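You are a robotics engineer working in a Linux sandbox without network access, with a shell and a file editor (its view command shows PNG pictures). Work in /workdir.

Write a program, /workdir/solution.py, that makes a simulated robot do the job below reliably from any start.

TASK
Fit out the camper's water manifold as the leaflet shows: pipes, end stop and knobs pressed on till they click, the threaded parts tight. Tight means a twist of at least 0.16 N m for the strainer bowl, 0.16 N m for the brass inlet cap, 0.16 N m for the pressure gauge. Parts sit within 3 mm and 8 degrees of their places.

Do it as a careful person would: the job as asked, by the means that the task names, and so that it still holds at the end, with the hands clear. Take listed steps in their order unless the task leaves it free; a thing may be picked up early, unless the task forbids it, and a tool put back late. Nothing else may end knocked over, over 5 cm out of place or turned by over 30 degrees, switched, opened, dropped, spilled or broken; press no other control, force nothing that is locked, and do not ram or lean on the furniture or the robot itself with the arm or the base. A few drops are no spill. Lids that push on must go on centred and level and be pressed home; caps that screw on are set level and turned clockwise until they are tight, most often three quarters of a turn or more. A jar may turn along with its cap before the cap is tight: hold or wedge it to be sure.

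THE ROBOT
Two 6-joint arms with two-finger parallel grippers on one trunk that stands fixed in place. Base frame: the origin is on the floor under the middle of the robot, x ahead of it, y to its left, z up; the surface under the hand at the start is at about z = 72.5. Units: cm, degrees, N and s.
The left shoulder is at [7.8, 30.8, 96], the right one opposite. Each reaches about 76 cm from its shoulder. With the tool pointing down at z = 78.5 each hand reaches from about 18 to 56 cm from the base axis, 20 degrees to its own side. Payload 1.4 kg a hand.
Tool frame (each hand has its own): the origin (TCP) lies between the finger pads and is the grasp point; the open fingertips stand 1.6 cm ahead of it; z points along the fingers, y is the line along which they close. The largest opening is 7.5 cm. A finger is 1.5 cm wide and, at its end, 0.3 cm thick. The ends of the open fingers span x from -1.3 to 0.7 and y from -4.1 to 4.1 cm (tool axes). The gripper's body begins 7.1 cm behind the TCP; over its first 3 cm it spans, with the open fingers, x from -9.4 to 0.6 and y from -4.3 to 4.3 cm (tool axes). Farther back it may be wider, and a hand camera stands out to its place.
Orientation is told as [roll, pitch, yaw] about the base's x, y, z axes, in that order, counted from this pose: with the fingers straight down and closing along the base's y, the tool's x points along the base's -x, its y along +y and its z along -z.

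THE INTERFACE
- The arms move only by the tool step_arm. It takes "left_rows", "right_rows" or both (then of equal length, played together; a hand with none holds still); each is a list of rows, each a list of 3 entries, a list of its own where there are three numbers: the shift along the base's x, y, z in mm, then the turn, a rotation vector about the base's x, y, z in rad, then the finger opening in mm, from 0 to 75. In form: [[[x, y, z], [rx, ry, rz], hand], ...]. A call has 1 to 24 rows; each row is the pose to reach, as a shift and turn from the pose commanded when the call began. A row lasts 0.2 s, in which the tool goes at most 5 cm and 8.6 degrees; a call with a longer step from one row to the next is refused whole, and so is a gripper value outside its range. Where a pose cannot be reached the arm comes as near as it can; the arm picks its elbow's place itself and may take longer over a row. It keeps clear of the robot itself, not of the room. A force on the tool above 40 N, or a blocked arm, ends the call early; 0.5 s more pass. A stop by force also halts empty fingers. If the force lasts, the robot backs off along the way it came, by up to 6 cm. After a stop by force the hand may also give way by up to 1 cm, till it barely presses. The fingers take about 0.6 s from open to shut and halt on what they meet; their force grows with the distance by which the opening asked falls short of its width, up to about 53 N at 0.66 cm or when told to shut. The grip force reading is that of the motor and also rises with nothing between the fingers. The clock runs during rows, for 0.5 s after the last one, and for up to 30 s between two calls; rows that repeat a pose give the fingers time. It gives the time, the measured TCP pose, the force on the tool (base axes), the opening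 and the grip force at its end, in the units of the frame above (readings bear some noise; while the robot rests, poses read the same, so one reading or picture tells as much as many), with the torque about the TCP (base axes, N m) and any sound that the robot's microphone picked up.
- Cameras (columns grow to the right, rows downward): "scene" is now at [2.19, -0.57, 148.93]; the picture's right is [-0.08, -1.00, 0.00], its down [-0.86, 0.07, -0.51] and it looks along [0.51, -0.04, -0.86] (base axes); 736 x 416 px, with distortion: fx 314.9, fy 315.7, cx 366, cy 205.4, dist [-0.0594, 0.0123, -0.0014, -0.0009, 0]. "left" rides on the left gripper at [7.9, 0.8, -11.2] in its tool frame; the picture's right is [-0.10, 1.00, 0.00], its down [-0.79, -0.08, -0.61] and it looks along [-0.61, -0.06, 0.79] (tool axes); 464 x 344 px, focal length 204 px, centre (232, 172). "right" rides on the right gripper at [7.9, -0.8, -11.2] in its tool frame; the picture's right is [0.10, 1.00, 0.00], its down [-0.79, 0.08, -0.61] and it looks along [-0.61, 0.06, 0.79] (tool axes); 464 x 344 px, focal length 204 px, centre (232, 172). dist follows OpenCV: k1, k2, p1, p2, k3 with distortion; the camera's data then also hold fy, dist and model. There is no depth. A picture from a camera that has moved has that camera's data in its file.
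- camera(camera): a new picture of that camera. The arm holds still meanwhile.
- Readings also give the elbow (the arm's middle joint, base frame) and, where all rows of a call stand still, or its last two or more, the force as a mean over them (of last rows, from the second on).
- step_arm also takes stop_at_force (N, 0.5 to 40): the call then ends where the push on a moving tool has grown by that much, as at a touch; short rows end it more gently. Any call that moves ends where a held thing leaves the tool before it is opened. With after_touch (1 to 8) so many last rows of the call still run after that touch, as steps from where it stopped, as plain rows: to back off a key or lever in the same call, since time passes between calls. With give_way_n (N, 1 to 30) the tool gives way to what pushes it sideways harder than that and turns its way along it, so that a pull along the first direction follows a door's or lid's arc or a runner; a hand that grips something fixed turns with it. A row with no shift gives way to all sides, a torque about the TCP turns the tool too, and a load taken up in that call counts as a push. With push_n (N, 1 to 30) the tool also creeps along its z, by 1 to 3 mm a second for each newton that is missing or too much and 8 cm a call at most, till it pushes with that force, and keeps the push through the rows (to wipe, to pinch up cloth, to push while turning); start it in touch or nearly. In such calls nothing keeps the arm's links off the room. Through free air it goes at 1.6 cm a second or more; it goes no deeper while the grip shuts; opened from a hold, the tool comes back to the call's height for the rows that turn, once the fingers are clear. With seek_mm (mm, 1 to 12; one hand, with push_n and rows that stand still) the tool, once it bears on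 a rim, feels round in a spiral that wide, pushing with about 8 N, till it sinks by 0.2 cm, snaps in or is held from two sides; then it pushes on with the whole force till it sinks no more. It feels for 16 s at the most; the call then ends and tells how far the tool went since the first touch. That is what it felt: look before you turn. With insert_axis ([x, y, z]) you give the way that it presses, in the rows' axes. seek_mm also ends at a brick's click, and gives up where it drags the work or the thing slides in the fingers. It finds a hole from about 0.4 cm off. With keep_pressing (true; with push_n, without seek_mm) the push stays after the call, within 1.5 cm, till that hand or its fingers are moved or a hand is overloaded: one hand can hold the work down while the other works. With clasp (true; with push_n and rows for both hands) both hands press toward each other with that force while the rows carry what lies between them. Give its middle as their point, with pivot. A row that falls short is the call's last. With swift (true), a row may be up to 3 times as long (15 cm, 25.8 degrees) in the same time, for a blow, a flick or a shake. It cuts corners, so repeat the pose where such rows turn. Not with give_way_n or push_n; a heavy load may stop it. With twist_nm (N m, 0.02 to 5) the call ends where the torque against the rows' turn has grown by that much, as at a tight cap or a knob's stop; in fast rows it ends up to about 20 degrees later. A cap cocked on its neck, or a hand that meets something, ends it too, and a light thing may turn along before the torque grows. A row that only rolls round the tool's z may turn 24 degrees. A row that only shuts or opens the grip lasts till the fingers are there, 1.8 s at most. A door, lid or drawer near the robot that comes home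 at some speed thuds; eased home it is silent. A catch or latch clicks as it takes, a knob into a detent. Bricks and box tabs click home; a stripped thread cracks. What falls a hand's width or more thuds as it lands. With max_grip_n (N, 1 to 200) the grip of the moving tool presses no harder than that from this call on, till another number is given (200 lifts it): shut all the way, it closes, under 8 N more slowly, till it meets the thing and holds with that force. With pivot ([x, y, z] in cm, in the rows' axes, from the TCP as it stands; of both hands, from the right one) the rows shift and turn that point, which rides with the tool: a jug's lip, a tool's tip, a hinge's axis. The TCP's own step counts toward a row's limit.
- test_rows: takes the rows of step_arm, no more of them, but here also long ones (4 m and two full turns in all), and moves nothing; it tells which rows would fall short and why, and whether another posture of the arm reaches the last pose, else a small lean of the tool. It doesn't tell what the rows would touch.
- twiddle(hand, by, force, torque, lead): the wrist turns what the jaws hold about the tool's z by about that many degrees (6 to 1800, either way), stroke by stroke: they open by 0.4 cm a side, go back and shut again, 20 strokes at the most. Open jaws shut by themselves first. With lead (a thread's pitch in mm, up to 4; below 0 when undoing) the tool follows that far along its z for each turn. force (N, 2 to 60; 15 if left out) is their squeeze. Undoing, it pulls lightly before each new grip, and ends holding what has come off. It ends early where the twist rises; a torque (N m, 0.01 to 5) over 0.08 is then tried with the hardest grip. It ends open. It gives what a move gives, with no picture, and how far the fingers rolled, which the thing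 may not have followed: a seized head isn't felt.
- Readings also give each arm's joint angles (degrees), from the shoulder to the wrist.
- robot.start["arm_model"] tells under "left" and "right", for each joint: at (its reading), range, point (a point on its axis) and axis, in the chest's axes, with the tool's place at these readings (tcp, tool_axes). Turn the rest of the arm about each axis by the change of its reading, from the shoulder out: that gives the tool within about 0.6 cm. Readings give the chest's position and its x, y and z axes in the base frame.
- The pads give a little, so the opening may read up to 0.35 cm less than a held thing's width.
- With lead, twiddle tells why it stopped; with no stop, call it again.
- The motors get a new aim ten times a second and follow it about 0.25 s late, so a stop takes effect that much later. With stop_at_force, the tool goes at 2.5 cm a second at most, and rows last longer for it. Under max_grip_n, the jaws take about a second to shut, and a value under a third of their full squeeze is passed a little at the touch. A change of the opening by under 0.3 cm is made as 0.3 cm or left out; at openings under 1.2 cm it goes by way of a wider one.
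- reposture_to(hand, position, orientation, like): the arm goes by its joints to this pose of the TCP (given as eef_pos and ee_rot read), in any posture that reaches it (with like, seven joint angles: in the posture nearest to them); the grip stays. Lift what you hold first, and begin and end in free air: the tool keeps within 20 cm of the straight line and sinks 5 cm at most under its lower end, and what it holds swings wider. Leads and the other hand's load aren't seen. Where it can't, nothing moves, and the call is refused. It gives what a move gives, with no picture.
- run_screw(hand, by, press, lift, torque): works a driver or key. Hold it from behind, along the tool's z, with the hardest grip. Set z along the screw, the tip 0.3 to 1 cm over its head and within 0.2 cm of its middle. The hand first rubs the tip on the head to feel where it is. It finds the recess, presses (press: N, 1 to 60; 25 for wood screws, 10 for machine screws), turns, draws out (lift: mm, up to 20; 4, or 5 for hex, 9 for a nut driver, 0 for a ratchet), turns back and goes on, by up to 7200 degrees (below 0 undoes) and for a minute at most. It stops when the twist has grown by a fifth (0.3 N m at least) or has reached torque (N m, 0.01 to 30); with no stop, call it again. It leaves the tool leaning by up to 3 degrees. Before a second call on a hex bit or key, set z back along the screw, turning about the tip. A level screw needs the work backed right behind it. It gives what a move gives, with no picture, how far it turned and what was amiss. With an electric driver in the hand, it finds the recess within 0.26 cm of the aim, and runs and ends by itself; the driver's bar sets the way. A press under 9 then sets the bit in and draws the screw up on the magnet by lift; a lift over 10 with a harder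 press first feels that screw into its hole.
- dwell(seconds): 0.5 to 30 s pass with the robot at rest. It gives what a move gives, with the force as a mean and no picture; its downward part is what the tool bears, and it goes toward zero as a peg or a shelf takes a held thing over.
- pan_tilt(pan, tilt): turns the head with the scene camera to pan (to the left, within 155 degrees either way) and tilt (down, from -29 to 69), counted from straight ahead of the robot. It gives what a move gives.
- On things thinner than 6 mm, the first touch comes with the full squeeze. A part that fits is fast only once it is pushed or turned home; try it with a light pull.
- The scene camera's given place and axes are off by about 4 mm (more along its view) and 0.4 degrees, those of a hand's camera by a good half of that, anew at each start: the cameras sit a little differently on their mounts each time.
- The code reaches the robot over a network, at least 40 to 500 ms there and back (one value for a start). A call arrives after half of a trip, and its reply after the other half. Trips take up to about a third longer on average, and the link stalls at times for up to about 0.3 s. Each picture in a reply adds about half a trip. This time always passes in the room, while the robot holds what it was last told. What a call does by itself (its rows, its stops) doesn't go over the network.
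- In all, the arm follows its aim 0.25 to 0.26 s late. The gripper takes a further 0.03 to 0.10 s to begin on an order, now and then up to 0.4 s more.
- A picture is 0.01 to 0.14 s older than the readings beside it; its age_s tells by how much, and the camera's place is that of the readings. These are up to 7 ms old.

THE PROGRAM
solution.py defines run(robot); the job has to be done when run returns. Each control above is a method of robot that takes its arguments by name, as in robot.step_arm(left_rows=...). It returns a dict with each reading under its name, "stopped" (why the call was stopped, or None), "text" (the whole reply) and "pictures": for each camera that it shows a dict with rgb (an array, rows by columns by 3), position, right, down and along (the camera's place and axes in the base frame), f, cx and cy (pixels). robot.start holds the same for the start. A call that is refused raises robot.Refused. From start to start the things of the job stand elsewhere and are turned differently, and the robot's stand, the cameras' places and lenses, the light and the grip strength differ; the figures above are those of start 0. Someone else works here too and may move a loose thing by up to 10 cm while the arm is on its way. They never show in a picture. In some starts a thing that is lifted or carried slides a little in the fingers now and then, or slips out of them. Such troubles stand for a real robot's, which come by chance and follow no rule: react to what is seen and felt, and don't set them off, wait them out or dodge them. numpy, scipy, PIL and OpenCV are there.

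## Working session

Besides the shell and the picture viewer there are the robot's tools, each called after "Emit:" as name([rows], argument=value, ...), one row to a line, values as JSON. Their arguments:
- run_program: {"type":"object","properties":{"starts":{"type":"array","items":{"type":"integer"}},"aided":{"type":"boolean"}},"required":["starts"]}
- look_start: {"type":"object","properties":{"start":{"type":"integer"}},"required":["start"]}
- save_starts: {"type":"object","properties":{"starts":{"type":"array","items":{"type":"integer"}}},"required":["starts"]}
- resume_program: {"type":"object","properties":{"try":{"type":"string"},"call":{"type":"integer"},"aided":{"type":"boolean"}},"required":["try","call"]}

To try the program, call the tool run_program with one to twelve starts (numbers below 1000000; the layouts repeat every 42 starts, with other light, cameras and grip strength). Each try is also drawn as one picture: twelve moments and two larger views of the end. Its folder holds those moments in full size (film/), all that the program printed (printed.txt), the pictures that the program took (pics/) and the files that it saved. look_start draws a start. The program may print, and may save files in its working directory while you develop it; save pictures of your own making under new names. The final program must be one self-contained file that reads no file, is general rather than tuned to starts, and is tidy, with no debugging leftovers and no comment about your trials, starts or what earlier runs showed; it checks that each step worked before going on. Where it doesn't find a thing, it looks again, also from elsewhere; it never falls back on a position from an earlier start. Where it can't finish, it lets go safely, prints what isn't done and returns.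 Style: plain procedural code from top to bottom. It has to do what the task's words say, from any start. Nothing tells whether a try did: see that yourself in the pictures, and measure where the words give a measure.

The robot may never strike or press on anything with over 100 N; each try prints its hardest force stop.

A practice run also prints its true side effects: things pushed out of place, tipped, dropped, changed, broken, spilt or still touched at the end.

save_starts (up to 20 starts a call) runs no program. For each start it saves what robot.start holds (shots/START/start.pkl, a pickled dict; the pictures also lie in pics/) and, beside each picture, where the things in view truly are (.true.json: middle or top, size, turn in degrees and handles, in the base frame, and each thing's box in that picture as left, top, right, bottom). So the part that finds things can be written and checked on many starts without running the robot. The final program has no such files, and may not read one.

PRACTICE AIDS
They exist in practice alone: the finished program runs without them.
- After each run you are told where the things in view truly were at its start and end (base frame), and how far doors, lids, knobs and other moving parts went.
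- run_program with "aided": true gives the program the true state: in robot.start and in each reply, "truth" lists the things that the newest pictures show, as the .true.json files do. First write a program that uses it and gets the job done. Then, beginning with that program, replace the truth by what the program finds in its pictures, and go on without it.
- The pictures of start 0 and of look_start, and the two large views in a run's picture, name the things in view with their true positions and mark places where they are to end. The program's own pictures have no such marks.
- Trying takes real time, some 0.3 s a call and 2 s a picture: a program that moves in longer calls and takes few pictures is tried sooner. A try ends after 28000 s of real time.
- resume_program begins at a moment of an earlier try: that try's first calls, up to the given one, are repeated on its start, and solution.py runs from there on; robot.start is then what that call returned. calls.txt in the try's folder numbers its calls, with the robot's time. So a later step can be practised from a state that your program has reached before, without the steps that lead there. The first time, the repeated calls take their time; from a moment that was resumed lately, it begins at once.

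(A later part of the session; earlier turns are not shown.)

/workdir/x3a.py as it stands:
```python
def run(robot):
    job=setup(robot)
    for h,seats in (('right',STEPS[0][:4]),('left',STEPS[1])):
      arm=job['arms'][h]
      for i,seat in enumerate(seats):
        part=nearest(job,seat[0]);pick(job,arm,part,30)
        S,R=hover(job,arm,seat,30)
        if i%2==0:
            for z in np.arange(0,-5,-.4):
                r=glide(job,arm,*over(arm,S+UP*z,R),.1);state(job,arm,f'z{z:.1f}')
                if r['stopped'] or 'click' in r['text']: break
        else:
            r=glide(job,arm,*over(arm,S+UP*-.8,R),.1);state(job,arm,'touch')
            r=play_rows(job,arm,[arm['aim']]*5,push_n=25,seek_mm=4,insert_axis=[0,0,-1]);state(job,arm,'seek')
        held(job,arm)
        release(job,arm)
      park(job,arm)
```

```bash
cd /workdir && ls && wc -l src/*.py x3.py x3a.py && cat src/a_head.py src/dev.py src/b_kin.py
```

```text
G.json
V.pkl
ba0.py
ba1.py
ba2.py
cal1.py
crop.py
feas.py
fing.py
fing2.py
geo.py
kin.py
mont.py
pics
runs
shots
solution.py
src
start0
tab.py
tmp
trk.py
x1.py
x2.py
x3.py
x3a.py
x_base.py
  140 src/a_head.py
   94 src/b_kin.py
  304 src/c_vis.py
   84 src/d_move.py
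   19 src/dev.py
   65 x3.py
   17 x3a.py
  723 total
"""Fits out the camper water manifold in the order of its leaflet.

The head camera finds the panel and the loose parts. The panel's outline in the hand pictures tells where
the hands truly are, and each part's outline tells where it lies or how it sits between the fingers.
Lengths are in cm, angles in radians.
"""
import cv2
import numpy as np
from scipy.spatial import ConvexHull
from scipy.spatial.transform import Rotation

DEG = np.pi / 180
UP = np.array([0.0, 0.0, 1.0])
TABLE = 72.5
SIDE = {"left": 1, "right": -1}

BLUE, RED, WHITE, BRASS = (45, 90, 190), (190, 40, 35), (175, 172, 162), (160, 110, 20)
GREY, DARK, WOOD, GLASS = (100, 102, 102), (45, 45, 45), (145, 112, 72), (112, 126, 128)

# A part is a stack of drums (from, to, radius, bore, colour), counted from the end that goes on first.
SHAPES = {
    "blue pipe": [(0, 6.5, 0.79, 0.55, (35, 65, 140))],
    "red pipe": [(0, 6.5, 0.79, 0.55, (150, 30, 25))],
    "end stop": [(0, 2.3, 0.79, 0, GREY), (2.3, 3.8, 1.15, 0, GREY)],
    "blue knob": [(0, 1.3, 1.0, 0, (25, 50, 110)), (1.3, 2.2, 1.46, 0, BLUE)],
    "red knob": [(0, 1.3, 1.0, 0, (110, 20, 15)), (1.3, 2.2, 1.46, 0, RED)],
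    "screen": [(0, 3.6, 1.3, 1.1, (85, 85, 85))],
    "bowl": [(0, 0.9, 2.45, 0, (25, 25, 25)), (0.9, 4.4, 2.4, 0, GLASS)],
    "cap": [(0, 1.5, 1.65, 0, BRASS)],
    "gauge": [(0, 1.4, 0.7, 0, BRASS), (1.4, 3.5, 2.1, 0, WHITE)],
}

# The leaflet's steps: each part with its seat (x, y and height of the rim, from the panel's middle).
STEPS = [
    [("blue pipe", 4.0, 5.5, 4.9), ("blue pipe", 4.0, 0.8, 4.9), ("red pipe", 4.0, -3.9, 4.9),
     ("red pipe", 4.0, -8.6, 4.9), ("end stop", 4.0, -13.5, 4.9)],
    [("red knob", -3.8, -8.6, 5.3), ("red knob", -3.8, -3.9, 5.3),
     ("blue knob", -3.8, 0.8, 5.3), ("blue knob", -3.8, 5.5, 5.3)],
    [("screen", 3.6, 11.8, 5.2)],
    [("bowl", 3.6, 11.8, 4.55)],
    [("gauge", -3.8, -14.0, 5.4), ("cap", -4.2, 11.8, 4.8)],
]
PLATE = np.array([7.65, 16.5, 0.82])

# The hand in its tool axes; the finger is the one on the +y side, shut.
TOOL_DOWN = np.diag([-1.0, 1.0, -1.0])
FINGER = np.array([[0.7, 0, 1.6], [0.7, 0.25, 1.6], [-0.2, 0, 1.6], [0.7, 0.6, -0.7], [0.7, 0, -0.7],
                   [-2.45, 0, -0.7], [0.7, 2.75, -6], [0.7, 0, -6], [-4.5, 0, -2.8], [-7.5, 0, -6]])
PAD = np.array([0.0, 0.0, 1.1])
JOINT_LOW = DEG * np.array([-140, -80, -66, -170, -82, -112])
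JOINT_HIGH = DEG * np.array([140, 112, 80, -6, 82, 112])
STICTION = DEG * np.array([0.3, 0.6, -0.65, 0.65, 0.35, 0.3])


class Setback(Exception):
    """A step did not work out."""


# ---------------------------------------------------------------- geometry

def unit(v):
    return v / np.maximum(np.linalg.norm(v, axis=-1, keepdims=True), 1e-9)


def turn(vector):
    return cv2.Rodrigues(np.array(vector, float))[0]


def turn_vector(matrix):
    return Rotation.from_matrix(matrix).as_rotvec()


def angle_between(a, b):
    return np.arccos(np.clip(unit(a) @ unit(b), -1, 1))


def swing(a, b):
    """The shortest turn that takes direction a to direction b."""
    return turn(unit(np.cross(a, b)) * angle_between(a, b))


def drum(start, end, radius, colour, bore=0, edges="tbs"):
    """A cylinder as one row; edges names those to track: top, bottom, sides, inner rim."""
    return [*start, *end, radius, bore, *colour, *[e in edges for e in "tbsi"]]


def post(x, y, low, high, radius, colour, bore=0, edges="tbs"):
    return drum([x, y, low], [x, y, high], radius, colour, bore, edges)


def part_drums(kind, foot, axis):
    return np.array([drum(foot + low * axis, foot + high * axis, radius, colour, bore)
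                     for low, high, radius, bore, colour in SHAPES[kind]], float)


def length_of(kind):
    return SHAPES[kind][-1][1]


def radius_of(kind):
    return SHAPES[kind][-1][2]


def panel_drums(origin, axes):
    rows = []
    for y, colour in zip((5.5, 0.8, -3.9, -8.6, -13.5), (BLUE, BLUE, RED, RED, GREY)):
        rows += [post(4, y, 4.57, 4.89, 1.3, colour, 0.8), post(4, y, 0.8, 4.57, 1.31, WHITE, 0.8, "s"),
                 drum([-3.8, y, 2.04], [4, y, 2.04], 0.91, WHITE, 0, "s")]
        if colour != GREY:
            rows += [post(-3.8, y, 4.04, 4.37, 1.24, colour), post(-3.8, y, 2, 4.04, 1.28, WHITE, 0, "s"),
                     post(-3.8, y, 4.37, 5.27, 0.38, BRASS), post(-3.8, y, 0.8, 2, 0.9, WHITE, 0, "")]
    rows += [post(-3.8, -14, 4.37, 5.38, 1.19, BRASS, 0.72), post(-3.8, -14, 0.8, 4.37, 1.17, WHITE, 0, ""),
             post(-4.2, 11.8, 3.8, 4.79, 1.24, BRASS), post(-4.2, 11.8, 0.8, 3.8, 1.45, BRASS, 0, ""),
             post(3.6, 11.8, 0.8, 3.72, 2.6, WHITE), post(3.6, 11.8, 3.72, 4.55, 1.97, WHITE, 1.7, "t"),
             post(3.6, 11.8, 3.72, 5.1, 0.9, WHITE, 0, ""),
             drum([-3.8, 7.5, 2.35], [-3.8, -0.8, 2.35], 1.31, WHITE, 0, "s"),
             drum([-3.8, -2.3, 2.35], [-3.8, -15.3, 2.35], 1.31, WHITE, 0, "s"),
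             drum([-4.2, 11.8, 2.04], [3.6, 11.8, 2.04], 0.9, WHITE, 0, ""),
             drum([-3.8, 7, 2.04], [3.6, 11.8, 2.04], 0.9, WHITE, 0, "")]
    drums = np.array(rows, float)
    drums[:, :6] = (drums[:, :6].reshape(-1, 3) @ axes.T + origin).reshape(-1, 6)
    return drums


def box_corners(origin, axes, size):
    """The corners of a box that stands on its origin; size is half its length, half its width, its height."""
    return origin + (np.array([[x, y, z] for x in (-1, 1) for y in (-1, 1) for z in (0, 1)]) * size) @ axes.T


def drum_distance(points, drums):
    """The distance of each point from the nearest drum, below zero inside one."""
    axes = drums[:, 3:6] - drums[:, :3]
    half = np.linalg.norm(axes, axis=1) / 2
    offset = points[:, None] - (drums[:, :3] + axes / 2)
    along = np.abs((offset * unit(axes)).sum(2))
    across = np.sqrt(np.maximum((offset ** 2).sum(2) - along ** 2, 0)) - drums[:, 6]
    along = along - half
    return (np.hypot(np.maximum(across, 0), np.maximum(along, 0)) + np.minimum(np.maximum(across, along), 0)).min(1)


import pickle, copy, time
np.set_printoptions(precision=2,suppress=True,linewidth=200)
LOG=[];NCALL=[0];TRUTH=[[]]
def trace(*a):
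    with open('out.txt','a') as f: print(f'[{NCALL[0]}]',*[round(float(x),2) if isinstance(x,(float,np.floating)) else x for x in a],file=f)
def trace_move(arm,r,options):
    NCALL[0]+=1;TRUTH[0]=r.get('truth',[])
    extra=[l for l in r['text'].split('\n') if not l.startswith(('left','right','chest','head','time','stops so far'))]
    h=arm['hand']
    if extra or r['stopped'] or options: trace('   >>',options,extra,r[h+'_eef_pos'],'F',r[h+'_contact_force'],'M',r[h+'_moment'],'w',r[h+'_width'],r[h+'_grasp_force'])
def trace_picture(job,cam,r):
    NCALL[0]+=1;TRUTH[0]=r.get('truth',[])
    with open('log.pkl','ab') as f: pickle.dump(dict(n=NCALL[0],cam=cam,pic=r['pictures'][cam],truth=r.get('truth'),job={k:v for k,v in job.items() if k!='robot'}),f)
def truth_near(p):
    T=[t for t in TRUTH[0] if t['size'][0]<5]
    return min(T,key=lambda t:np.linalg.norm(np.array(t['centre'])-p)) if T else None
def tr(job,tag,part,foot,axis,*more):
    c=foot+axis*length_of(part['kind'])/2;t=truth_near(c)
    trace(tag,part['kind'],'foot',foot-job['origin'],'axis',axis/DEG if axis[2]>.9 else axis,*more,*(['| err mm',10*(c-t['centre']),'tilt',t['tilt'],t['foot_top_z']] if t else []))
# ---------------------------------------------------------------- the arms' kinematics and their errors

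def shoulder(hand):
    return np.array([6.0, 30.0 * SIDE[hand], 96.0])


def bearing(hand, point):
    return np.arctan2(point[1] - shoulder(hand)[1], point[0] - shoulder(hand)[0])


def links(hand, q):
    """The places of shoulder, elbow, wrist, hand and TCP, and the tool's axes."""
    axes, points = np.eye(3), [shoulder(hand)]
    for vector, link in (([0, 0, q[0]], [2, 0, 0]), ([0, q[1], 0], [0, 0, 26.4]),
                         ([0, q[2], 0], [24.5, 0, 6]), ([0, q[3], 0], [0, 0, -7.4])):
        axes = axes @ turn(vector)
        points.append(points[-1] + axes @ link)
    axes = axes @ turn([q[4], 0, 0]) @ turn([0, 0, q[5]]) @ TOOL_DOWN
    return np.array(points[1:] + [points[-1] + axes @ [4.4, 0, 16.63]]), axes


def forward(hand, q):
    points, axes = links(hand, q)
    return points[-1], axes


def inverse(hand, tcp, axes):
    """The joint angles for a tool pose; beyond the arm's reach they are those of the stretched arm."""
    wrist = tcp - axes @ [4.4, 0, 16.63] - shoulder(hand)
    yaw = np.arctan2(wrist[1], wrist[0])
    m = turn([0, 0, -yaw]) @ axes @ TOOL_DOWN
    pitch = np.arctan2(m[0, 2], m[2, 2])
    out, up = np.hypot(*wrist[:2]) - 2 + 7.4 * np.sin(pitch), wrist[2] + 7.4 * np.cos(pitch)
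    upper, fore = 26.4, np.hypot(24.5, 6)
    bend = np.arccos(np.clip((out ** 2 + up ** 2 - upper ** 2 - fore ** 2) / (2 * upper * fore), -1, 1))
    lean = np.arctan2(out, up) - np.arctan2(fore * np.sin(bend), upper + fore * np.cos(bend))
    elbow = bend - np.arctan2(24.5, 6)
    return np.array([yaw, lean, elbow, pitch - lean - elbow, np.arcsin(np.clip(-m[1, 2], -1, 1)),
                     np.arctan2(m[1, 0], m[1, 1])])


def joint_room(q):
    return min((q - JOINT_LOW).min(), (JOINT_HIGH - q).min())


def read_pose(reply, hand):
    angles = Rotation.from_euler("xyz", reply[hand + "_ee_rot"], degrees=True)
    return np.array(reply[hand + "_eef_pos"]), angles.as_matrix() @ TOOL_DOWN


def new_arm(start, hand):
    """An arm's state. Its errors are: joint offsets (6), sag (3), shift of the base (3), turn of the camera (3)."""
    tcp, axes = read_pose(start, hand)
    picture = start["pictures"][hand]
    lens_axes = axes.T @ np.array([picture["right"], picture["down"], picture["along"]]).T
    spread = np.r_[DEG * np.array([1, 1.5, 2, 3, 3, 4]), [0.15 * DEG] * 3, [0.5] * 3, [0.25 * DEG] * 3]
    return {"hand": hand, "aim": (tcp, axes), "aim known": False, "opening": 7.5, "held": None,
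            "lens": axes.T @ (picture["position"] - tcp), "lens axes": turn(turn_vector(lens_axes)),
            "errors": np.r_[np.zeros(6), DEG * np.array([0.33, 0.28, 0.5]), np.zeros(6)],
            "doubt": np.diag(spread ** 2), "play": np.zeros(6)}


def true_pose(arm, q, errors=None):
    """Where the tool truly is when the motors read q."""
    errors = arm["errors"] + np.r_[arm["play"], np.zeros(9)] if errors is None else errors
    out = links(arm["hand"], q)[0] @ [np.cos(q[0]), np.sin(q[0]), 0]
    weights = 0.098 * np.array([0, 1.05, 0.55, 1.1, 0.2])
    torques = np.array([weights[j:] @ (out[j:] - out[j]) + 0.13 for j in range(3)])
    tcp, axes = forward(arm["hand"], q + errors[:6] + np.r_[0, errors[6:9] * torques, 0, 0])
    return tcp + errors[9:12], axes @ turn(errors[12:15])


def joints_for(arm, tcp, axes):
    """The motor readings at which the tool truly has this pose."""
    aim, aim_axes = tcp, axes
    for _ in range(4):
        q = inverse(arm["hand"], aim, aim_axes)
        (read, read_axes), (real, real_axes) = forward(arm["hand"], q), true_pose(arm, q)
        aim, aim_axes = tcp + read - real, axes @ real_axes.T @ read_axes
    return inverse(arm["hand"], aim, aim_axes)


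def joints_now(job, arm):
    return inverse(arm["hand"], *read_pose(job["reply"], arm["hand"]))


def pose_now(job, arm):
    return true_pose(arm, joints_now(job, arm))


def lens_pose(arm, tcp, axes):
    return tcp + axes @ arm["lens"], axes @ arm["lens axes"]
```

```bash
cd /workdir && cat src/c_vis.py
```

```text
# ---------------------------------------------------------------- fitting outlines to pictures

OPPONENT = np.array([[0.3, 0.4, 0.3], [0.7, -0.7, 0], [0.4, 0.4, -0.8]])


def new_view(picture):
    """A picture without distortion, with its camera's data."""
    image, f = picture["rgb"].astype(np.float32), picture["f"]
    if "dist" in picture:
        ideal = np.array([[f, 0, picture["cx"]], [0, f, picture["cy"]], [0, 0, 1]])
        real = ideal + np.diag([0, picture["fy"] - f, 0])
        maps = cv2.initUndistortRectifyMap(real, np.array(picture["dist"]), None, ideal, image.shape[1::-1], cv2.CV_32F)
        image = cv2.remap(image, *maps, cv2.INTER_CUBIC)
    axes = np.array([picture["right"], picture["down"], picture["along"]]).T
    return {"image": image, "f": f, "centre": np.array([picture["cx"], picture["cy"]]) - 0.5, "blocks": [],
            "at": np.array(picture["position"], float), "axes": turn(turn_vector(axes)),
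            "free": np.ones(image.shape[:2], np.float32)}


def project(view, points):
    seen = (points - view["at"]) @ view["axes"]
    return seen[..., :2] / np.maximum(seen[..., 2:], 0.1) * view["f"] + view["centre"]


def rays(view, pixels):
    flat = (pixels - view["centre"]) / view["f"]
    return unit(np.concatenate([flat, np.ones_like(flat[..., :1])], -1) @ view["axes"].T)


def on_level(view, pixels, height):
    """Where the rays through these pixels meet a level plane."""
    ways = rays(view, np.asarray(pixels, float))
    return view["at"] + ways * (height - view["at"][2]) / np.minimum(ways[..., 2:], -1e-3)


def sample(image, pixels):
    """The image's values at a two-dimensional array of pixels; zero outside."""
    return cv2.remap(image, pixels.astype(np.float32), None, cv2.INTER_LINEAR, borderValue=0)


def cast(view, pixels, drums, blocks):
    """The depth and colour that the drums and the dark convex blocks would show at these pixels."""
    ways = rays(view, pixels)
    axes = drums[:, 3:6] - drums[:, :3]
    offset = view["at"] - drums[:, :3]
    start, rate = (offset * unit(axes)).sum(1), ways @ unit(axes).T + 1e-9
    a, b, c = 1.000001 - rate ** 2, ways @ offset.T - rate * start, (offset ** 2).sum(1) - start ** 2
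    outer, inner = [np.sqrt(np.maximum(b * b - a * (c - drums[:, k] ** 2), 0)) for k in (6, 7)]
    ends = -start / rate, (np.linalg.norm(axes, axis=1) - start) / rate
    enter = np.maximum((-b - outer) / a, np.minimum(*ends))
    in_bore = np.abs(enter * a + b) < inner
    enter = np.where(in_bore, (inner - b) / a, enter)
    enter[(enter >= np.minimum((outer - b) / a, np.maximum(*ends))) | (enter < 0)] = 1e4
    ray, nearest = np.arange(len(ways)), enter.argmin(1)
    depth = enter[ray, nearest]
    colour = drums[nearest, 8:11] * np.where(in_bore[ray, nearest], 0.5, 1)[:, None]
    colour[depth == 1e4] = WOOD
    for planes in blocks:
        rate = ways @ planes[:, :3].T + 1e-9
        meet = -(planes[:, :3] @ view["at"] + planes[:, 3]) / rate
        enter = np.where(rate < 0, meet, 0).max(1)
        hit = (enter < np.where(rate > 0, meet, 1e4).min(1)) & (enter < depth)
        depth[hit], colour[hit] = enter[hit], DARK
    return depth, colour


def outline(view, drums, spacing):
    """Points on the drums' edges, as rows of place, tangent and the shift that rounds a corner off."""
    rows = [np.zeros((0, 9))]
    for row in drums:
        start, end, radius = row[:3], row[3:6], row[6]
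        axis, to_lens = unit(end - start), view["at"] - (start + end) / 2
        density = view["f"] / max(np.linalg.norm(to_lens), 12) / spacing
        across = to_lens - (to_lens @ axis) * axis
        front, side = unit(across), np.cross(axis, unit(across))
        angles = np.linspace(0, 2 * np.pi, max(int(6.3 * radius * density), 10), endpoint=False)[:, None]
        out, tangent = np.cos(angles) * front + np.sin(angles) * side, np.cos(angles) * side - np.sin(angles) * front
        for wanted, middle, rim, corner in ((row[11], end, radius, out + axis), (row[12], start, radius, out - axis),
                                            (row[14], end, row[7], axis - out)):
            if wanted:
                normal = unit(np.cross(tangent, middle + rim * out - view["at"]))
                jut = (normal * corner).sum(1, keepdims=True)
                rows.append(np.c_[middle + rim * out, tangent, -0.09 * normal * (jut - np.clip(jut, -1, 1))])
        lean = radius / max(np.linalg.norm(across), 1e-6)
        count = int(np.linalg.norm(end - start) * density * (front @ unit(to_lens)) + 0.5)
        if row[13] and lean < 1 and count:
            spine = start + (np.arange(count)[:, None] + 0.5) / count * (end - start)
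            for sign in (-1, 1):
                flank = radius * (lean * front + sign * np.sqrt(1 - lean ** 2) * side)
                rows.append(np.c_[spine + flank, np.tile(np.r_[axis, 0, 0, 0], (count, 1))])
    return np.vstack(rows)


def plate_outline(origin, axes):
    rows = []
    for along, count in ((0, 20), (1, 46)):
        way, out = np.eye(3)[along], np.eye(3)[1 - along]
        for t in np.linspace(-0.93, 0.93, count):
            rows += [np.r_[origin + axes @ (PLATE * (t * way + sign * out + top * UP)), axes @ way,
                           -0.05 * axes @ (sign * out + (2 * top - 1) * UP)] for sign in (-1, 1) for top in (0, 1)]
    return np.array(rows)


def image_normals(view, points, tangents):
    return unit(project(view, points + 0.01 * tangents) - project(view, points))[:, ::-1] * [1, -1]


def visible_edges(view, rows, drums, blocks):
    """Those outline points that show: place, normal in the picture, and the change of colour to expect."""
    pixels, normals = project(view, rows[:, :3]), image_normals(view, rows[:, :3], rows[:, 3:6])
    keep = sample(view["free"], pixels[:, None] + normals[:, None] * [[-1.5], [0], [1.5]]).min(1) > 0.99
    keep &= (rows[:, :3] - view["at"]) @ view["axes"][:, 2] > 3
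    rows, pixels, normals = rows[keep], pixels[keep], normals[keep]
    before, after = [cast(view, pixels + s * normals, drums, blocks + view["blocks"]) for s in (-0.15, 0.15)]
    change = (after[1] - before[1]) @ OPPONENT.T
    keep = np.minimum(before[0], after[0]) > np.linalg.norm(rows[:, :3] - view["at"], axis=1) - 0.4
    keep &= np.linalg.norm(change, axis=1) > 25
    return (rows[:, :3] + rows[:, 6:])[keep], normals[keep], unit(change[keep])


def find_edges(view, points, normals, changes, reach):
    """For each point the pixel of the best matching edge along its normal, and a weight."""
    if not len(points):
        return np.zeros((0, 2)), np.zeros(0)
    pixels, steps = project(view, points), np.arange(-reach - 1.5, reach + 1.6, 0.5)
    line = sample(view["image"], pixels[:, None] + normals[:, None] * steps[:, None]) @ OPPONENT.T
    slope, steps = (line[:, 4:] + line[:, 3:-1] - line[:, 1:-3] - line[:, :-4]) / 2, steps[2:-2]
    agree = np.einsum("nkc,nc->nk", slope, changes)
    score = np.maximum(agree, 0) ** 2 / (np.linalg.norm(slope, axis=2) + 1e-3)
    best = (score * np.exp(-0.5 * (steps / (reach + 0.5)) ** 2))[:, 1:-1].argmax(1) + 1
    each = np.arange(len(best))
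    a, b, c = agree[each, best - 1], agree[each, best], agree[each, best + 1]
    shift = steps[best] + 0.5 * np.clip((c - a) / np.maximum(2 * (2 * b - a - c), 1e-3), -1, 1)
    return pixels + normals * shift[:, None], np.clip((score[each, best] - 4) / 20, 0, 1) * (np.abs(shift) < reach)


def pixel_rates(view, points, normals, pivot):
    """How far each point moves along its normal for a shift (3) and a turn about the pivot (3)."""
    seen = (points - view["at"]) @ view["axes"]
    rate = np.c_[normals, -(normals * seen[:, :2]).sum(1) / seen[:, 2]] * view["f"] / seen[:, 2:] @ view["axes"].T
    return np.c_[rate, np.cross(points - pivot, rate)]


def fit_motion(view, edges_at, pivot, freedom, reaches, start=None):
    """The shift and turn about the pivot that brings an outline onto the picture's edges.

    The columns of freedom are the motions allowed, each one standard deviation long; edges_at(motion) gives
    the visible edges. Returns the multiples of those columns, their information, and the share and number
    of the points that match.
    """
    amounts = np.zeros(freedom.shape[1]) if start is None else start
    for reach in reaches:
        points, normals, changes = edges_at(freedom @ amounts)
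        targets, strength = find_edges(view, points, normals, changes, reach)
        rates = pixel_rates(view, points, normals, pivot + (freedom @ amounts)[:3]) @ freedom
        misses = ((targets - project(view, points)) * normals).sum(1)
        for scale in (reach, reach / 2, reach / 3, reach / 3):
            weights = strength / (1 + (misses / scale) ** 2) ** 2
            information = rates.T @ (rates * weights[:, None])
            step = np.linalg.solve(information + np.eye(len(amounts)), rates.T @ (weights * misses) - amounts)
            amounts, misses = amounts + step, misses - rates @ step
    matched = np.sum((strength > 0.15) & (np.abs(misses) < 0.9))
    return amounts, information, matched / max(len(points), 1), matched


def panel_edges(job, view, origin, axes, others):
    drums = panel_drums(origin, axes)
    rows = np.vstack([outline(view, drums, 3), plate_outline(origin, axes)])
    drums = np.vstack([drums] + [part_drums(p["kind"], origin + axes @ job["axes"].T @ (p["foot"] - job["origin"]),
                                            axes @ job["axes"].T @ p["axis"]) for p in others])
    return visible_edges(view, rows, np.vstack([drums] + view.get("held", [])),
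                         [ConvexHull(box_corners(origin, axes, PLATE)).equations])


def fit_panel(job, view, freedom, reaches, start=None):
    others = [p for p in job["parts"] if p["state"] != "held"]

    def edges_at(motion):
        spin = turn(motion[3:])
        return panel_edges(job, view, job["origin"] + motion[:3], spin @ job["axes"], others)

    return fit_motion(view, edges_at, job["origin"], freedom, reaches, start)


def surroundings(job, without=None):
    """The drums of the panel and of all parts at rest."""
    return np.vstack([panel_drums(job["origin"], job["axes"])] + [
        part_drums(p["kind"], p["foot"], p["axis"]) for p in job["parts"] if p is not without and p["state"] != "held"])


def fit_part(job, view, part, foot, axis, pivot, freedom, reaches):
    """Refines a part's pose from this guess. Returns foot, axis, and the share and number of matching points."""
    others = surroundings(job, part)
    plate = [ConvexHull(box_corners(job["origin"], job["axes"], PLATE)).equations]

    def pose_at(motion):
        return pivot + motion[:3] + turn(motion[3:]) @ (foot - pivot), turn(motion[3:]) @ axis

    def edges_at(motion):
        drums = part_drums(part["kind"], *pose_at(motion))
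        return visible_edges(view, outline(view, drums, 1), np.vstack([drums, others]), plate)

    amounts, _, share, count = fit_motion(view, edges_at, pivot, freedom, reaches)
    return *pose_at(freedom @ amounts), share, count


def hand_view(arm, picture, tcp, axes, width):
    """A hand's picture as seen from this tool pose, with the hand's own body and load as things in the way."""
    view = new_view(picture)
    view["at"], view["axes"] = lens_pose(arm, tcp, axes)
    fingers = [tcp + ((piece + [0, width / 2, 0]) * [1, sign, 1]) @ axes.T
               for sign in (-1, 1) for piece in (FINGER[:6], FINGER[3:])]
    body = box_corners(tcp + axes @ [-4.3, 0, -10], axes, [5, 7, 4.3])
    view["blocks"] = [ConvexHull(points).equations for points in fingers + [body]]
    covered = np.zeros(view["free"].shape, np.uint8)
    for points in fingers + [body]:
        cv2.fillConvexPoly(covered, cv2.convexHull(np.round(project(view, points)).astype(np.int32)), 1)
    view["covered"] = cv2.dilate(covered, np.ones((5, 5))) > 0
    view["free"] -= cv2.morphologyEx(covered, cv2.MORPH_GRADIENT, np.ones((3, 3)))
    if arm["held"]:
        foot, axis = arm["held"]["in hand"]
        view["held"] = [part_drums(arm["held"]["kind"], tcp + axes @ foot, axes @ axis)]
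    return view


def panel_motions(job, arm, q, errors):
    """How the panel seems to move in the hand's picture for a change of each of the arm's errors."""
    tcp, axes = true_pose(arm, q, errors)
    columns = []
    for change in 1e-4 * np.eye(len(errors)):
        other, other_axes = true_pose(arm, q, errors + change)
        spin = axes @ other_axes.T
        columns.append(1e4 * np.r_[tcp + spin @ (job["origin"] - other) - job["origin"], turn_vector(spin)])
    return np.array(columns).T


def locate_hand(job, arm, picture, reaches=(5, 3, 2), guess=None):
    """Learns the arm's errors from where the panel shows in its picture, and returns the corrected view."""
    q, width = joints_now(job, arm), job["reply"][arm["hand"] + "_width"]
    play = np.eye(15, 6) * DEG * np.array([0.14, 0.07, 0.07, 0.12, 0.14, 0.12])
    causes = np.c_[np.linalg.cholesky(arm["doubt"]), play]
    view = hand_view(arm, picture, *true_pose(arm, q, arm["errors"]), width)
    freedom = panel_motions(job, arm, q, arm["errors"]) @ causes
    start = None if guess is None else np.linalg.lstsq(freedom, guess, rcond=None)[0]
    amounts, information, share, count = fit_panel(job, view, freedom, reaches, start)
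    arm["play"], good = np.zeros(6), share > 0.4 and count > 40
    if good:
        arm["errors"] = arm["errors"] + causes[:, :15] @ amounts[:15]
        arm["play"] = (play @ amounts[15:])[:6]
        if guess is None:
            spread = np.linalg.inv(0.3 * information + np.eye(21))[:15, :15]
            arm["doubt"] = causes[:, :15] @ spread @ causes[:, :15].T + 0.01 * play @ play.T
    view = hand_view(arm, picture, *true_pose(arm, q), width)
    view["anchored"] = good
    trace('locate', arm['hand'], round(share, 2), count, 'play', arm['play'] / DEG)  # dev
    return view


def colour_masks(image):
    """Where the picture is clearly blue, and clearly red."""
    red, green, blue = np.moveaxis(image / (image.sum(2, keepdims=True) + 30), 2, 0)
    return blue - red > 0.15, red - 1.6 * green > 0.12


def rough_panel_motion(job, view):
    """The turn of the camera that lays the panel's coloured rings onto those in the picture, as a panel's motion."""
    drums = panel_drums(job["origin"], job["axes"])
    rings = [drums[(drums[:, 8:11] == colour).all(1), 3:6] for colour in (BLUE, RED)]
    maps = [cv2.GaussianBlur(mask.astype(np.float32), None, 4) for mask in colour_masks(view["image"])]
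    best, angles = (-1, None), DEG * np.arange(-12, 12.1, 0.6)
    nods = Rotation.from_rotvec([view["axes"] @ [a, b, 0] for a in angles for b in angles]).as_matrix()
    for roll in DEG * np.arange(-14, 15, 2):
        spins = nods @ turn(view["axes"][:, 2] * roll)
        score = sum(np.sqrt(sample(m, project(view, view["at"] + (r - view["at"]) @ spins.transpose(0, 2, 1)))).sum(1)
                    for m, r in zip(maps, rings))
        best = max(best, (score.max(), spins[score.argmax()]), key=lambda pair: pair[0])
    return np.r_[(best[1] - np.eye(3)) @ (job["origin"] - view["at"]), turn_vector(best[1])]


def locate_lens(arm, picture, width):
    """Finds where the camera sits on the hand from the outline of the fingers."""
    view = new_view(picture)
    view["at"], view["axes"] = arm["lens"], arm["lens axes"]
    points, tangents, outward = [], [], []
    for sign in (-1, 1):
        for start, end, out in (([0.7, 0.3, 1], [0.7, 0.52, -0.3], 1), ([0.7, 0.76, -1.2], [0.7, 1.92, -4], 1),
                                ([-0.65, 0, 1.15], [-2.55, 0, -0.8], -1)):
            line = (np.linspace(start, end, 15) + [0, width / 2, 0]) * [1, sign, 1]
            points += list(line)
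            tangents += [unit(line[1] - line[0])] * 15
            outward += [[0, sign * out, 0]] * 15
    points, tangents = np.array(points), np.array(tangents)
    normals = image_normals(view, points, tangents)
    normals *= np.sign(((project(view, points + outward) - project(view, points)) * normals).sum(1))[:, None]
    brighter = np.tile(unit(OPPONENT @ np.subtract(WHITE, DARK)), (len(points), 1))
    freedom = 0.6 * np.eye(6, 3)
    amounts, _, share, _ = fit_motion(view, lambda motion: (points + motion[:3], normals, brighter),
                                      np.zeros(3), freedom, (12, 8, 4, 2))
    trace('lens', share, freedom @ amounts)  # dev
    if share > 0.6:
        arm["lens"] = arm["lens"] - (freedom @ amounts)[:3]
    return share > 0.6
```

```bash
cd /workdir && cat src/d_move.py x3.py x3a.py; cat mont.py
```

```text
# ---------------------------------------------------------------- moving

def play_rows(job, arm, poses, **options):
    """Sends poses, as the motors read them, in calls of 24 rows; stops at the first call that ends early."""
    for first in range(0, len(poses), 24):
        (aim, aim_axes), batch = arm["aim"], poses[first:first + 24]
        rows = [[(10 * (tcp - aim)).tolist(), turn_vector(axes @ aim_axes.T).tolist(), 10 * arm["opening"]]
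                for tcp, axes in batch]
        job["reply"] = reply = job["robot"].step_arm(**{arm["hand"] + "_rows": rows}, **options)
        arm["aim"] = batch[-1]
        trace_move(arm, reply, options)  # dev
        if reply["stopped"] or set(options) - {"max_grip_n"}:
            arm["aim"], arm["aim known"] = read_pose(reply, arm["hand"]), False
            break
    return job["reply"]


def joint_line(hand, start, end, pace=1.0):
    """Poses along a straight line in the joints, close enough to each other to be rows."""
    count = max(int(np.abs(end - start).max() / (8 * DEG * pace)), 1)
    while True:
        poses = [forward(hand, q) for q in np.linspace(start, end, count + 1)]
        if all(np.linalg.norm(a[0] - b[0]) < 4.5 * pace and np.linalg.norm(turn_vector(a[1] @ b[1].T)) < 0.14 * pace
               for a, b in zip(poses, poses[1:])):
            return poses[1:]
        count += 1 + count // 8


def straight_line(start, end, step):
    """Poses along a straight line in space, at most step apart."""
    shift, spin = end[0] - start[0], turn_vector(end[1] @ start[1].T)
    count = int(max(np.linalg.norm(shift) / step, np.linalg.norm(spin) / 0.1)) + 1
    return [(start[0] + t * shift, turn(t * spin) @ start[1]) for t in np.arange(1, count + 1) / count]


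def shaken(hand, poses, sizes):
    """The poses with a small to and fro in every joint, which keeps the joints from sticking."""
    return [forward(hand, inverse(hand, *pose) + (-1) ** k * size * STICTION)
            for k, (pose, size) in enumerate(zip(poses, sizes))]


def glide(job, arm, tcp, axes, step=1.5, **options):
    """Moves straight to a true pose."""
    end = forward(arm["hand"], joints_for(arm, tcp, axes))
    return play_rows(job, arm, straight_line(arm["aim"], end, step), **options)


def settle(job, arm, tcp, axes, within=0.1, size=2.6, tries=3):
    """Moves to a true pose nearby and shakes the joints' friction out, till the tool is within so much of it."""
    hand = arm["hand"]
    end = forward(hand, joints_for(arm, tcp, axes))
    for _ in range(tries):
        way = straight_line(arm["aim"], end, 1.5)
        if play_rows(job, arm, way + shaken(hand, [end] * 18, np.r_[np.linspace(size, 0.6, 17), 0]))["stopped"]:
            raise Setback("the arm met something")
        read, read_axes = read_pose(job["reply"], hand)
        trust = 0.4 if arm["aim known"] and np.linalg.norm(read - end[0]) < 0.4 else 1
        arm["aim"] = end[0] + trust * (read - end[0]), turn(trust * turn_vector(read_axes @ end[1].T)) @ end[1]
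        arm["aim known"] = True
        trace('  settle', 10 * (read - end[0]))  # dev
        if np.linalg.norm((read - end[0]) * [1, 1, 0.5]) < within:
            break


def set_fingers(job, arm, opening, force=200):
    arm["opening"] = float(np.clip(opening, 0, 7.5))
    return play_rows(job, arm, [arm["aim"]] * 3, max_grip_n=force)[arm["hand"] + "_width"]


def tool_axes(yaw, tilt, roll=0.0):
    """The tool leaning forward by tilt in the direction yaw, and rolled about that direction."""
    return turn([0, 0, yaw]) @ turn([roll, 0, 0]) @ turn([0, -tilt, 0]) @ TOOL_DOWN


def snap(job, camera):
    reply = job["robot"].camera(camera=camera)
    trace_picture(job, camera, reply)  # dev
    return reply["pictures"][camera]


def look(job, arm):
    return locate_hand(job, arm, snap(job, arm["hand"]))


NAMES={'blue pipe':'blue pipe','red pipe':'red pipe','end stop':'end stop','blue valve knob':'blue knob','red valve knob':'red knob','strainer screen':'screen','strainer bowl':'bowl','brass inlet cap':'cap','pressure gauge':'gauge'}
TIP={'blue pipe':4.3,'red pipe':4.3,'blue knob':.8,'red knob':.8,'cap':.3,'screen':1.7,'bowl':2.2,'gauge':1.6}
def go(job,arm,tcp,axes):
    h=arm['hand'];arm['play']=np.zeros(6)
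    return play_rows(job,arm,joint_line(h,inverse(h,*arm['aim']),joints_for(arm,np.array(tcp,float),axes)))
def setup(robot,hands=SIDE):
    job=dict(robot=robot,reply=robot.start,arms={h:new_arm(robot.start,h) for h in SIDE},parts=[],axes=np.eye(3))
    for h,arm in job['arms'].items(): park(job,arm)
    snap(job,'scene')
    for t in TRUTH[0]:
        if t['name']=='manifold panel': job['origin']=np.array([round(t['centre'][0]-4.35)+4.35,t['centre'][1],TABLE])
        if t['name'] in NAMES and t['tilt']<5: job['parts'].append(dict(kind=NAMES[t['name']],foot=np.array(t['centre'][:2]+t['foot_top_z'][:1]),axis=UP,state='loose'))
    for h in hands:
        arm=job['arms'][h];s=SIDE[h]
        for i,(d,t,y) in enumerate([([-4,8,19],18,0),([-1,8,14],25,35),([1,6,14],30,-25)]):
            p=job['origin']+np.array(d)*[1,s,1];go(job,arm,p,tool_axes(bearing(h,p)+y*s*DEG,t*DEG))
            pic=snap(job,h)
            if i==0:
                locate_lens(arm,pic,job['reply'][h+'_width'])
                v=hand_view(arm,pic,*pose_now(job,arm),7.5)
                locate_hand(job,arm,pic,(6,4,3),rough_panel_motion(job,v))
            locate_hand(job,arm,pic)
        trace(arm['errors'][:9]/DEG,arm['errors'][9:12])
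        park(job,arm)
    return job
def park(job,arm):
    p=np.array([14,54*SIDE[arm['hand']],98.]);go(job,arm,p,tool_axes(bearing(arm['hand'],p),0))
def pick(job,arm,part,tilt,dyaw=0):
    k=part['kind'];h=arm['hand'];R=tool_axes(bearing(h,part['foot'])+dyaw*DEG,tilt*DEG)
    def at(): return part['foot']+UP*(TIP[k]+.5*np.cos(tilt*DEG)+.7*np.sin(tilt*DEG))-R@PAD
    arm['opening']=min(2*radius_of(k)+2.2,7.5)
    go(job,arm,at()*[1,1,0]+[0,0,90],R);glide(job,arm,at()+UP*3.5,R);settle(job,arm,at()+UP*3.5,R,.3)
    v=look(job,arm)
    f,a,sh,n=fit_part(job,v,part,part['foot'],UP,part['foot'],np.diag([.5,.5,.2,.005,.005,.005]),(6,3,2));tr(job,'see',part,f,a,sh,n)
    part['foot']=f
    settle(job,arm,at(),R,.15,2)
    v=look(job,arm)
    f,a,sh,n=fit_part(job,v,part,part['foot'],UP,part['foot'],np.diag([.3,.3,.2,.005,.005,.005]),(4,3,2));tr(job,'see2',part,f,a,sh,n)
    w=set_fingers(job,arm,0);p,R2=pose_now(job,arm)
    part['in hand']=(R2.T@(f-p)*[1,0,1],unit(R2.T@UP*[1,0,1]));part['state']='held';arm['held']=part
    trace('in hand',*part['in hand'])
    glide(job,arm,at()+UP*3,R,.4);glide(job,arm,at()*[1,1,0]+[0,0,90],R)
def held(job,arm):
    part=arm['held'];v=look(job,arm);p,R=pose_now(job,arm);f,a=part['in hand']
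    fr=np.kron(np.eye(2),R)@np.diag([.3,.1,.3,.02,.08,.02])
    f,a,sh,n=fit_part(job,v,part,p+R@f,R@a,p+R@PAD,fr,(5,3,2));tr(job,'held',part,f,a,sh,n,'moved',10*(R.T@(f-p)-part['in hand'][0]))
    part['in hand']=(R.T@(f-p),R.T@a);return f,a
def over(arm,foot,R):
    f,a=arm['held']['in hand'];R=swing(R@a,UP)@R;return foot-R@f,R
def hover(job,arm,seat,tilt,dyaw=0,gap=.5):
    S=job['origin']+seat[1:];R=tool_axes(bearing(arm['hand'],S)+dyaw*DEG,tilt*DEG)
    go(job,arm,*over(arm,S+UP*7,R));settle(job,arm,*over(arm,S+UP*(gap+.7),R),.3)
    for i in range(2):
        held(job,arm);settle(job,arm,*over(arm,S+UP*gap,R))
    held(job,arm)
    return S,R
def state(job,arm,tag):
    p,R=pose_now(job,arm);f,a=arm['held']['in hand'];tr(job,tag,arm['held'],p+R@f,R@a,job['reply'][arm['hand']+'_contact_force'])
def release(job,arm):
    part=arm['held'];p,R=pose_now(job,arm);f,a=part['in hand'];part.update(foot=p+R@f,axis=R@a,state='fitted');arm['held']=None
    set_fingers(job,arm,2*radius_of(part['kind'])+1.4);glide(job,arm,p+UP*4,R,.5)
    v=look(job,arm);f,a,sh,n=fit_part(job,v,part,part['foot'],UP,part['foot'],np.diag([.3,.3,.3,.05,.05,.05]),(6,3,2));tr(job,'END',part,f,a,sh,n);part['foot']=f
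    glide(job,arm,p*[1,1,0]+[0,0,92],R)
def nearest(job,kind):
    return min([p for p in job['parts'] if p['kind']==kind and p['state']=='loose'],key=lambda p:p['foot'][0])
def run(robot):
    job=setup(robot)
    for h,seats in (('right',STEPS[0][:4]),('left',STEPS[1])):
      arm=job['arms'][h]
      for i,seat in enumerate(seats):
        part=nearest(job,seat[0]);pick(job,arm,part,30)
        S,R=hover(job,arm,seat,30)
        if i%2==0:
            for z in np.arange(0,-5,-.4):
                r=glide(job,arm,*over(arm,S+UP*z,R),.1);state(job,arm,f'z{z:.1f}')
                if r['stopped'] or 'click' in r['text']: break
        else:
            r=glide(job,arm,*over(arm,S+UP*-.8,R),.1);state(job,arm,'touch')
            r=play_rows(job,arm,[arm['aim']]*5,push_n=25,seek_mm=4,insert_axis=[0,0,-1]);state(job,arm,'seek')
        held(job,arm)
        release(job,arm)
      park(job,arm)
import sys,cv2,numpy as np
def m(l,n):
    H=max(i.shape[0] for i in l);W=max(i.shape[1] for i in l)
    l=[np.pad(i,((0,H-i.shape[0]),(0,W-i.shape[1]),(0,0))) for i in l]
    l=l+[np.zeros_like(l[0])]*(-len(l)%n)
    return np.vstack([np.hstack(l[i:i+n]) for i in range(0,len(l),n)])
def up(f):
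    im=cv2.imread(f)
    return im if 'scene' in f or 'film' in f else cv2.rotate(im,cv2.ROTATE_180)
def cr(f,x0,y0,x1,y1,s):
    return cv2.resize(up(f)[y0:y1,x0:x1],None,fx=s,fy=s,interpolation=cv2.INTER_CUBIC)
```

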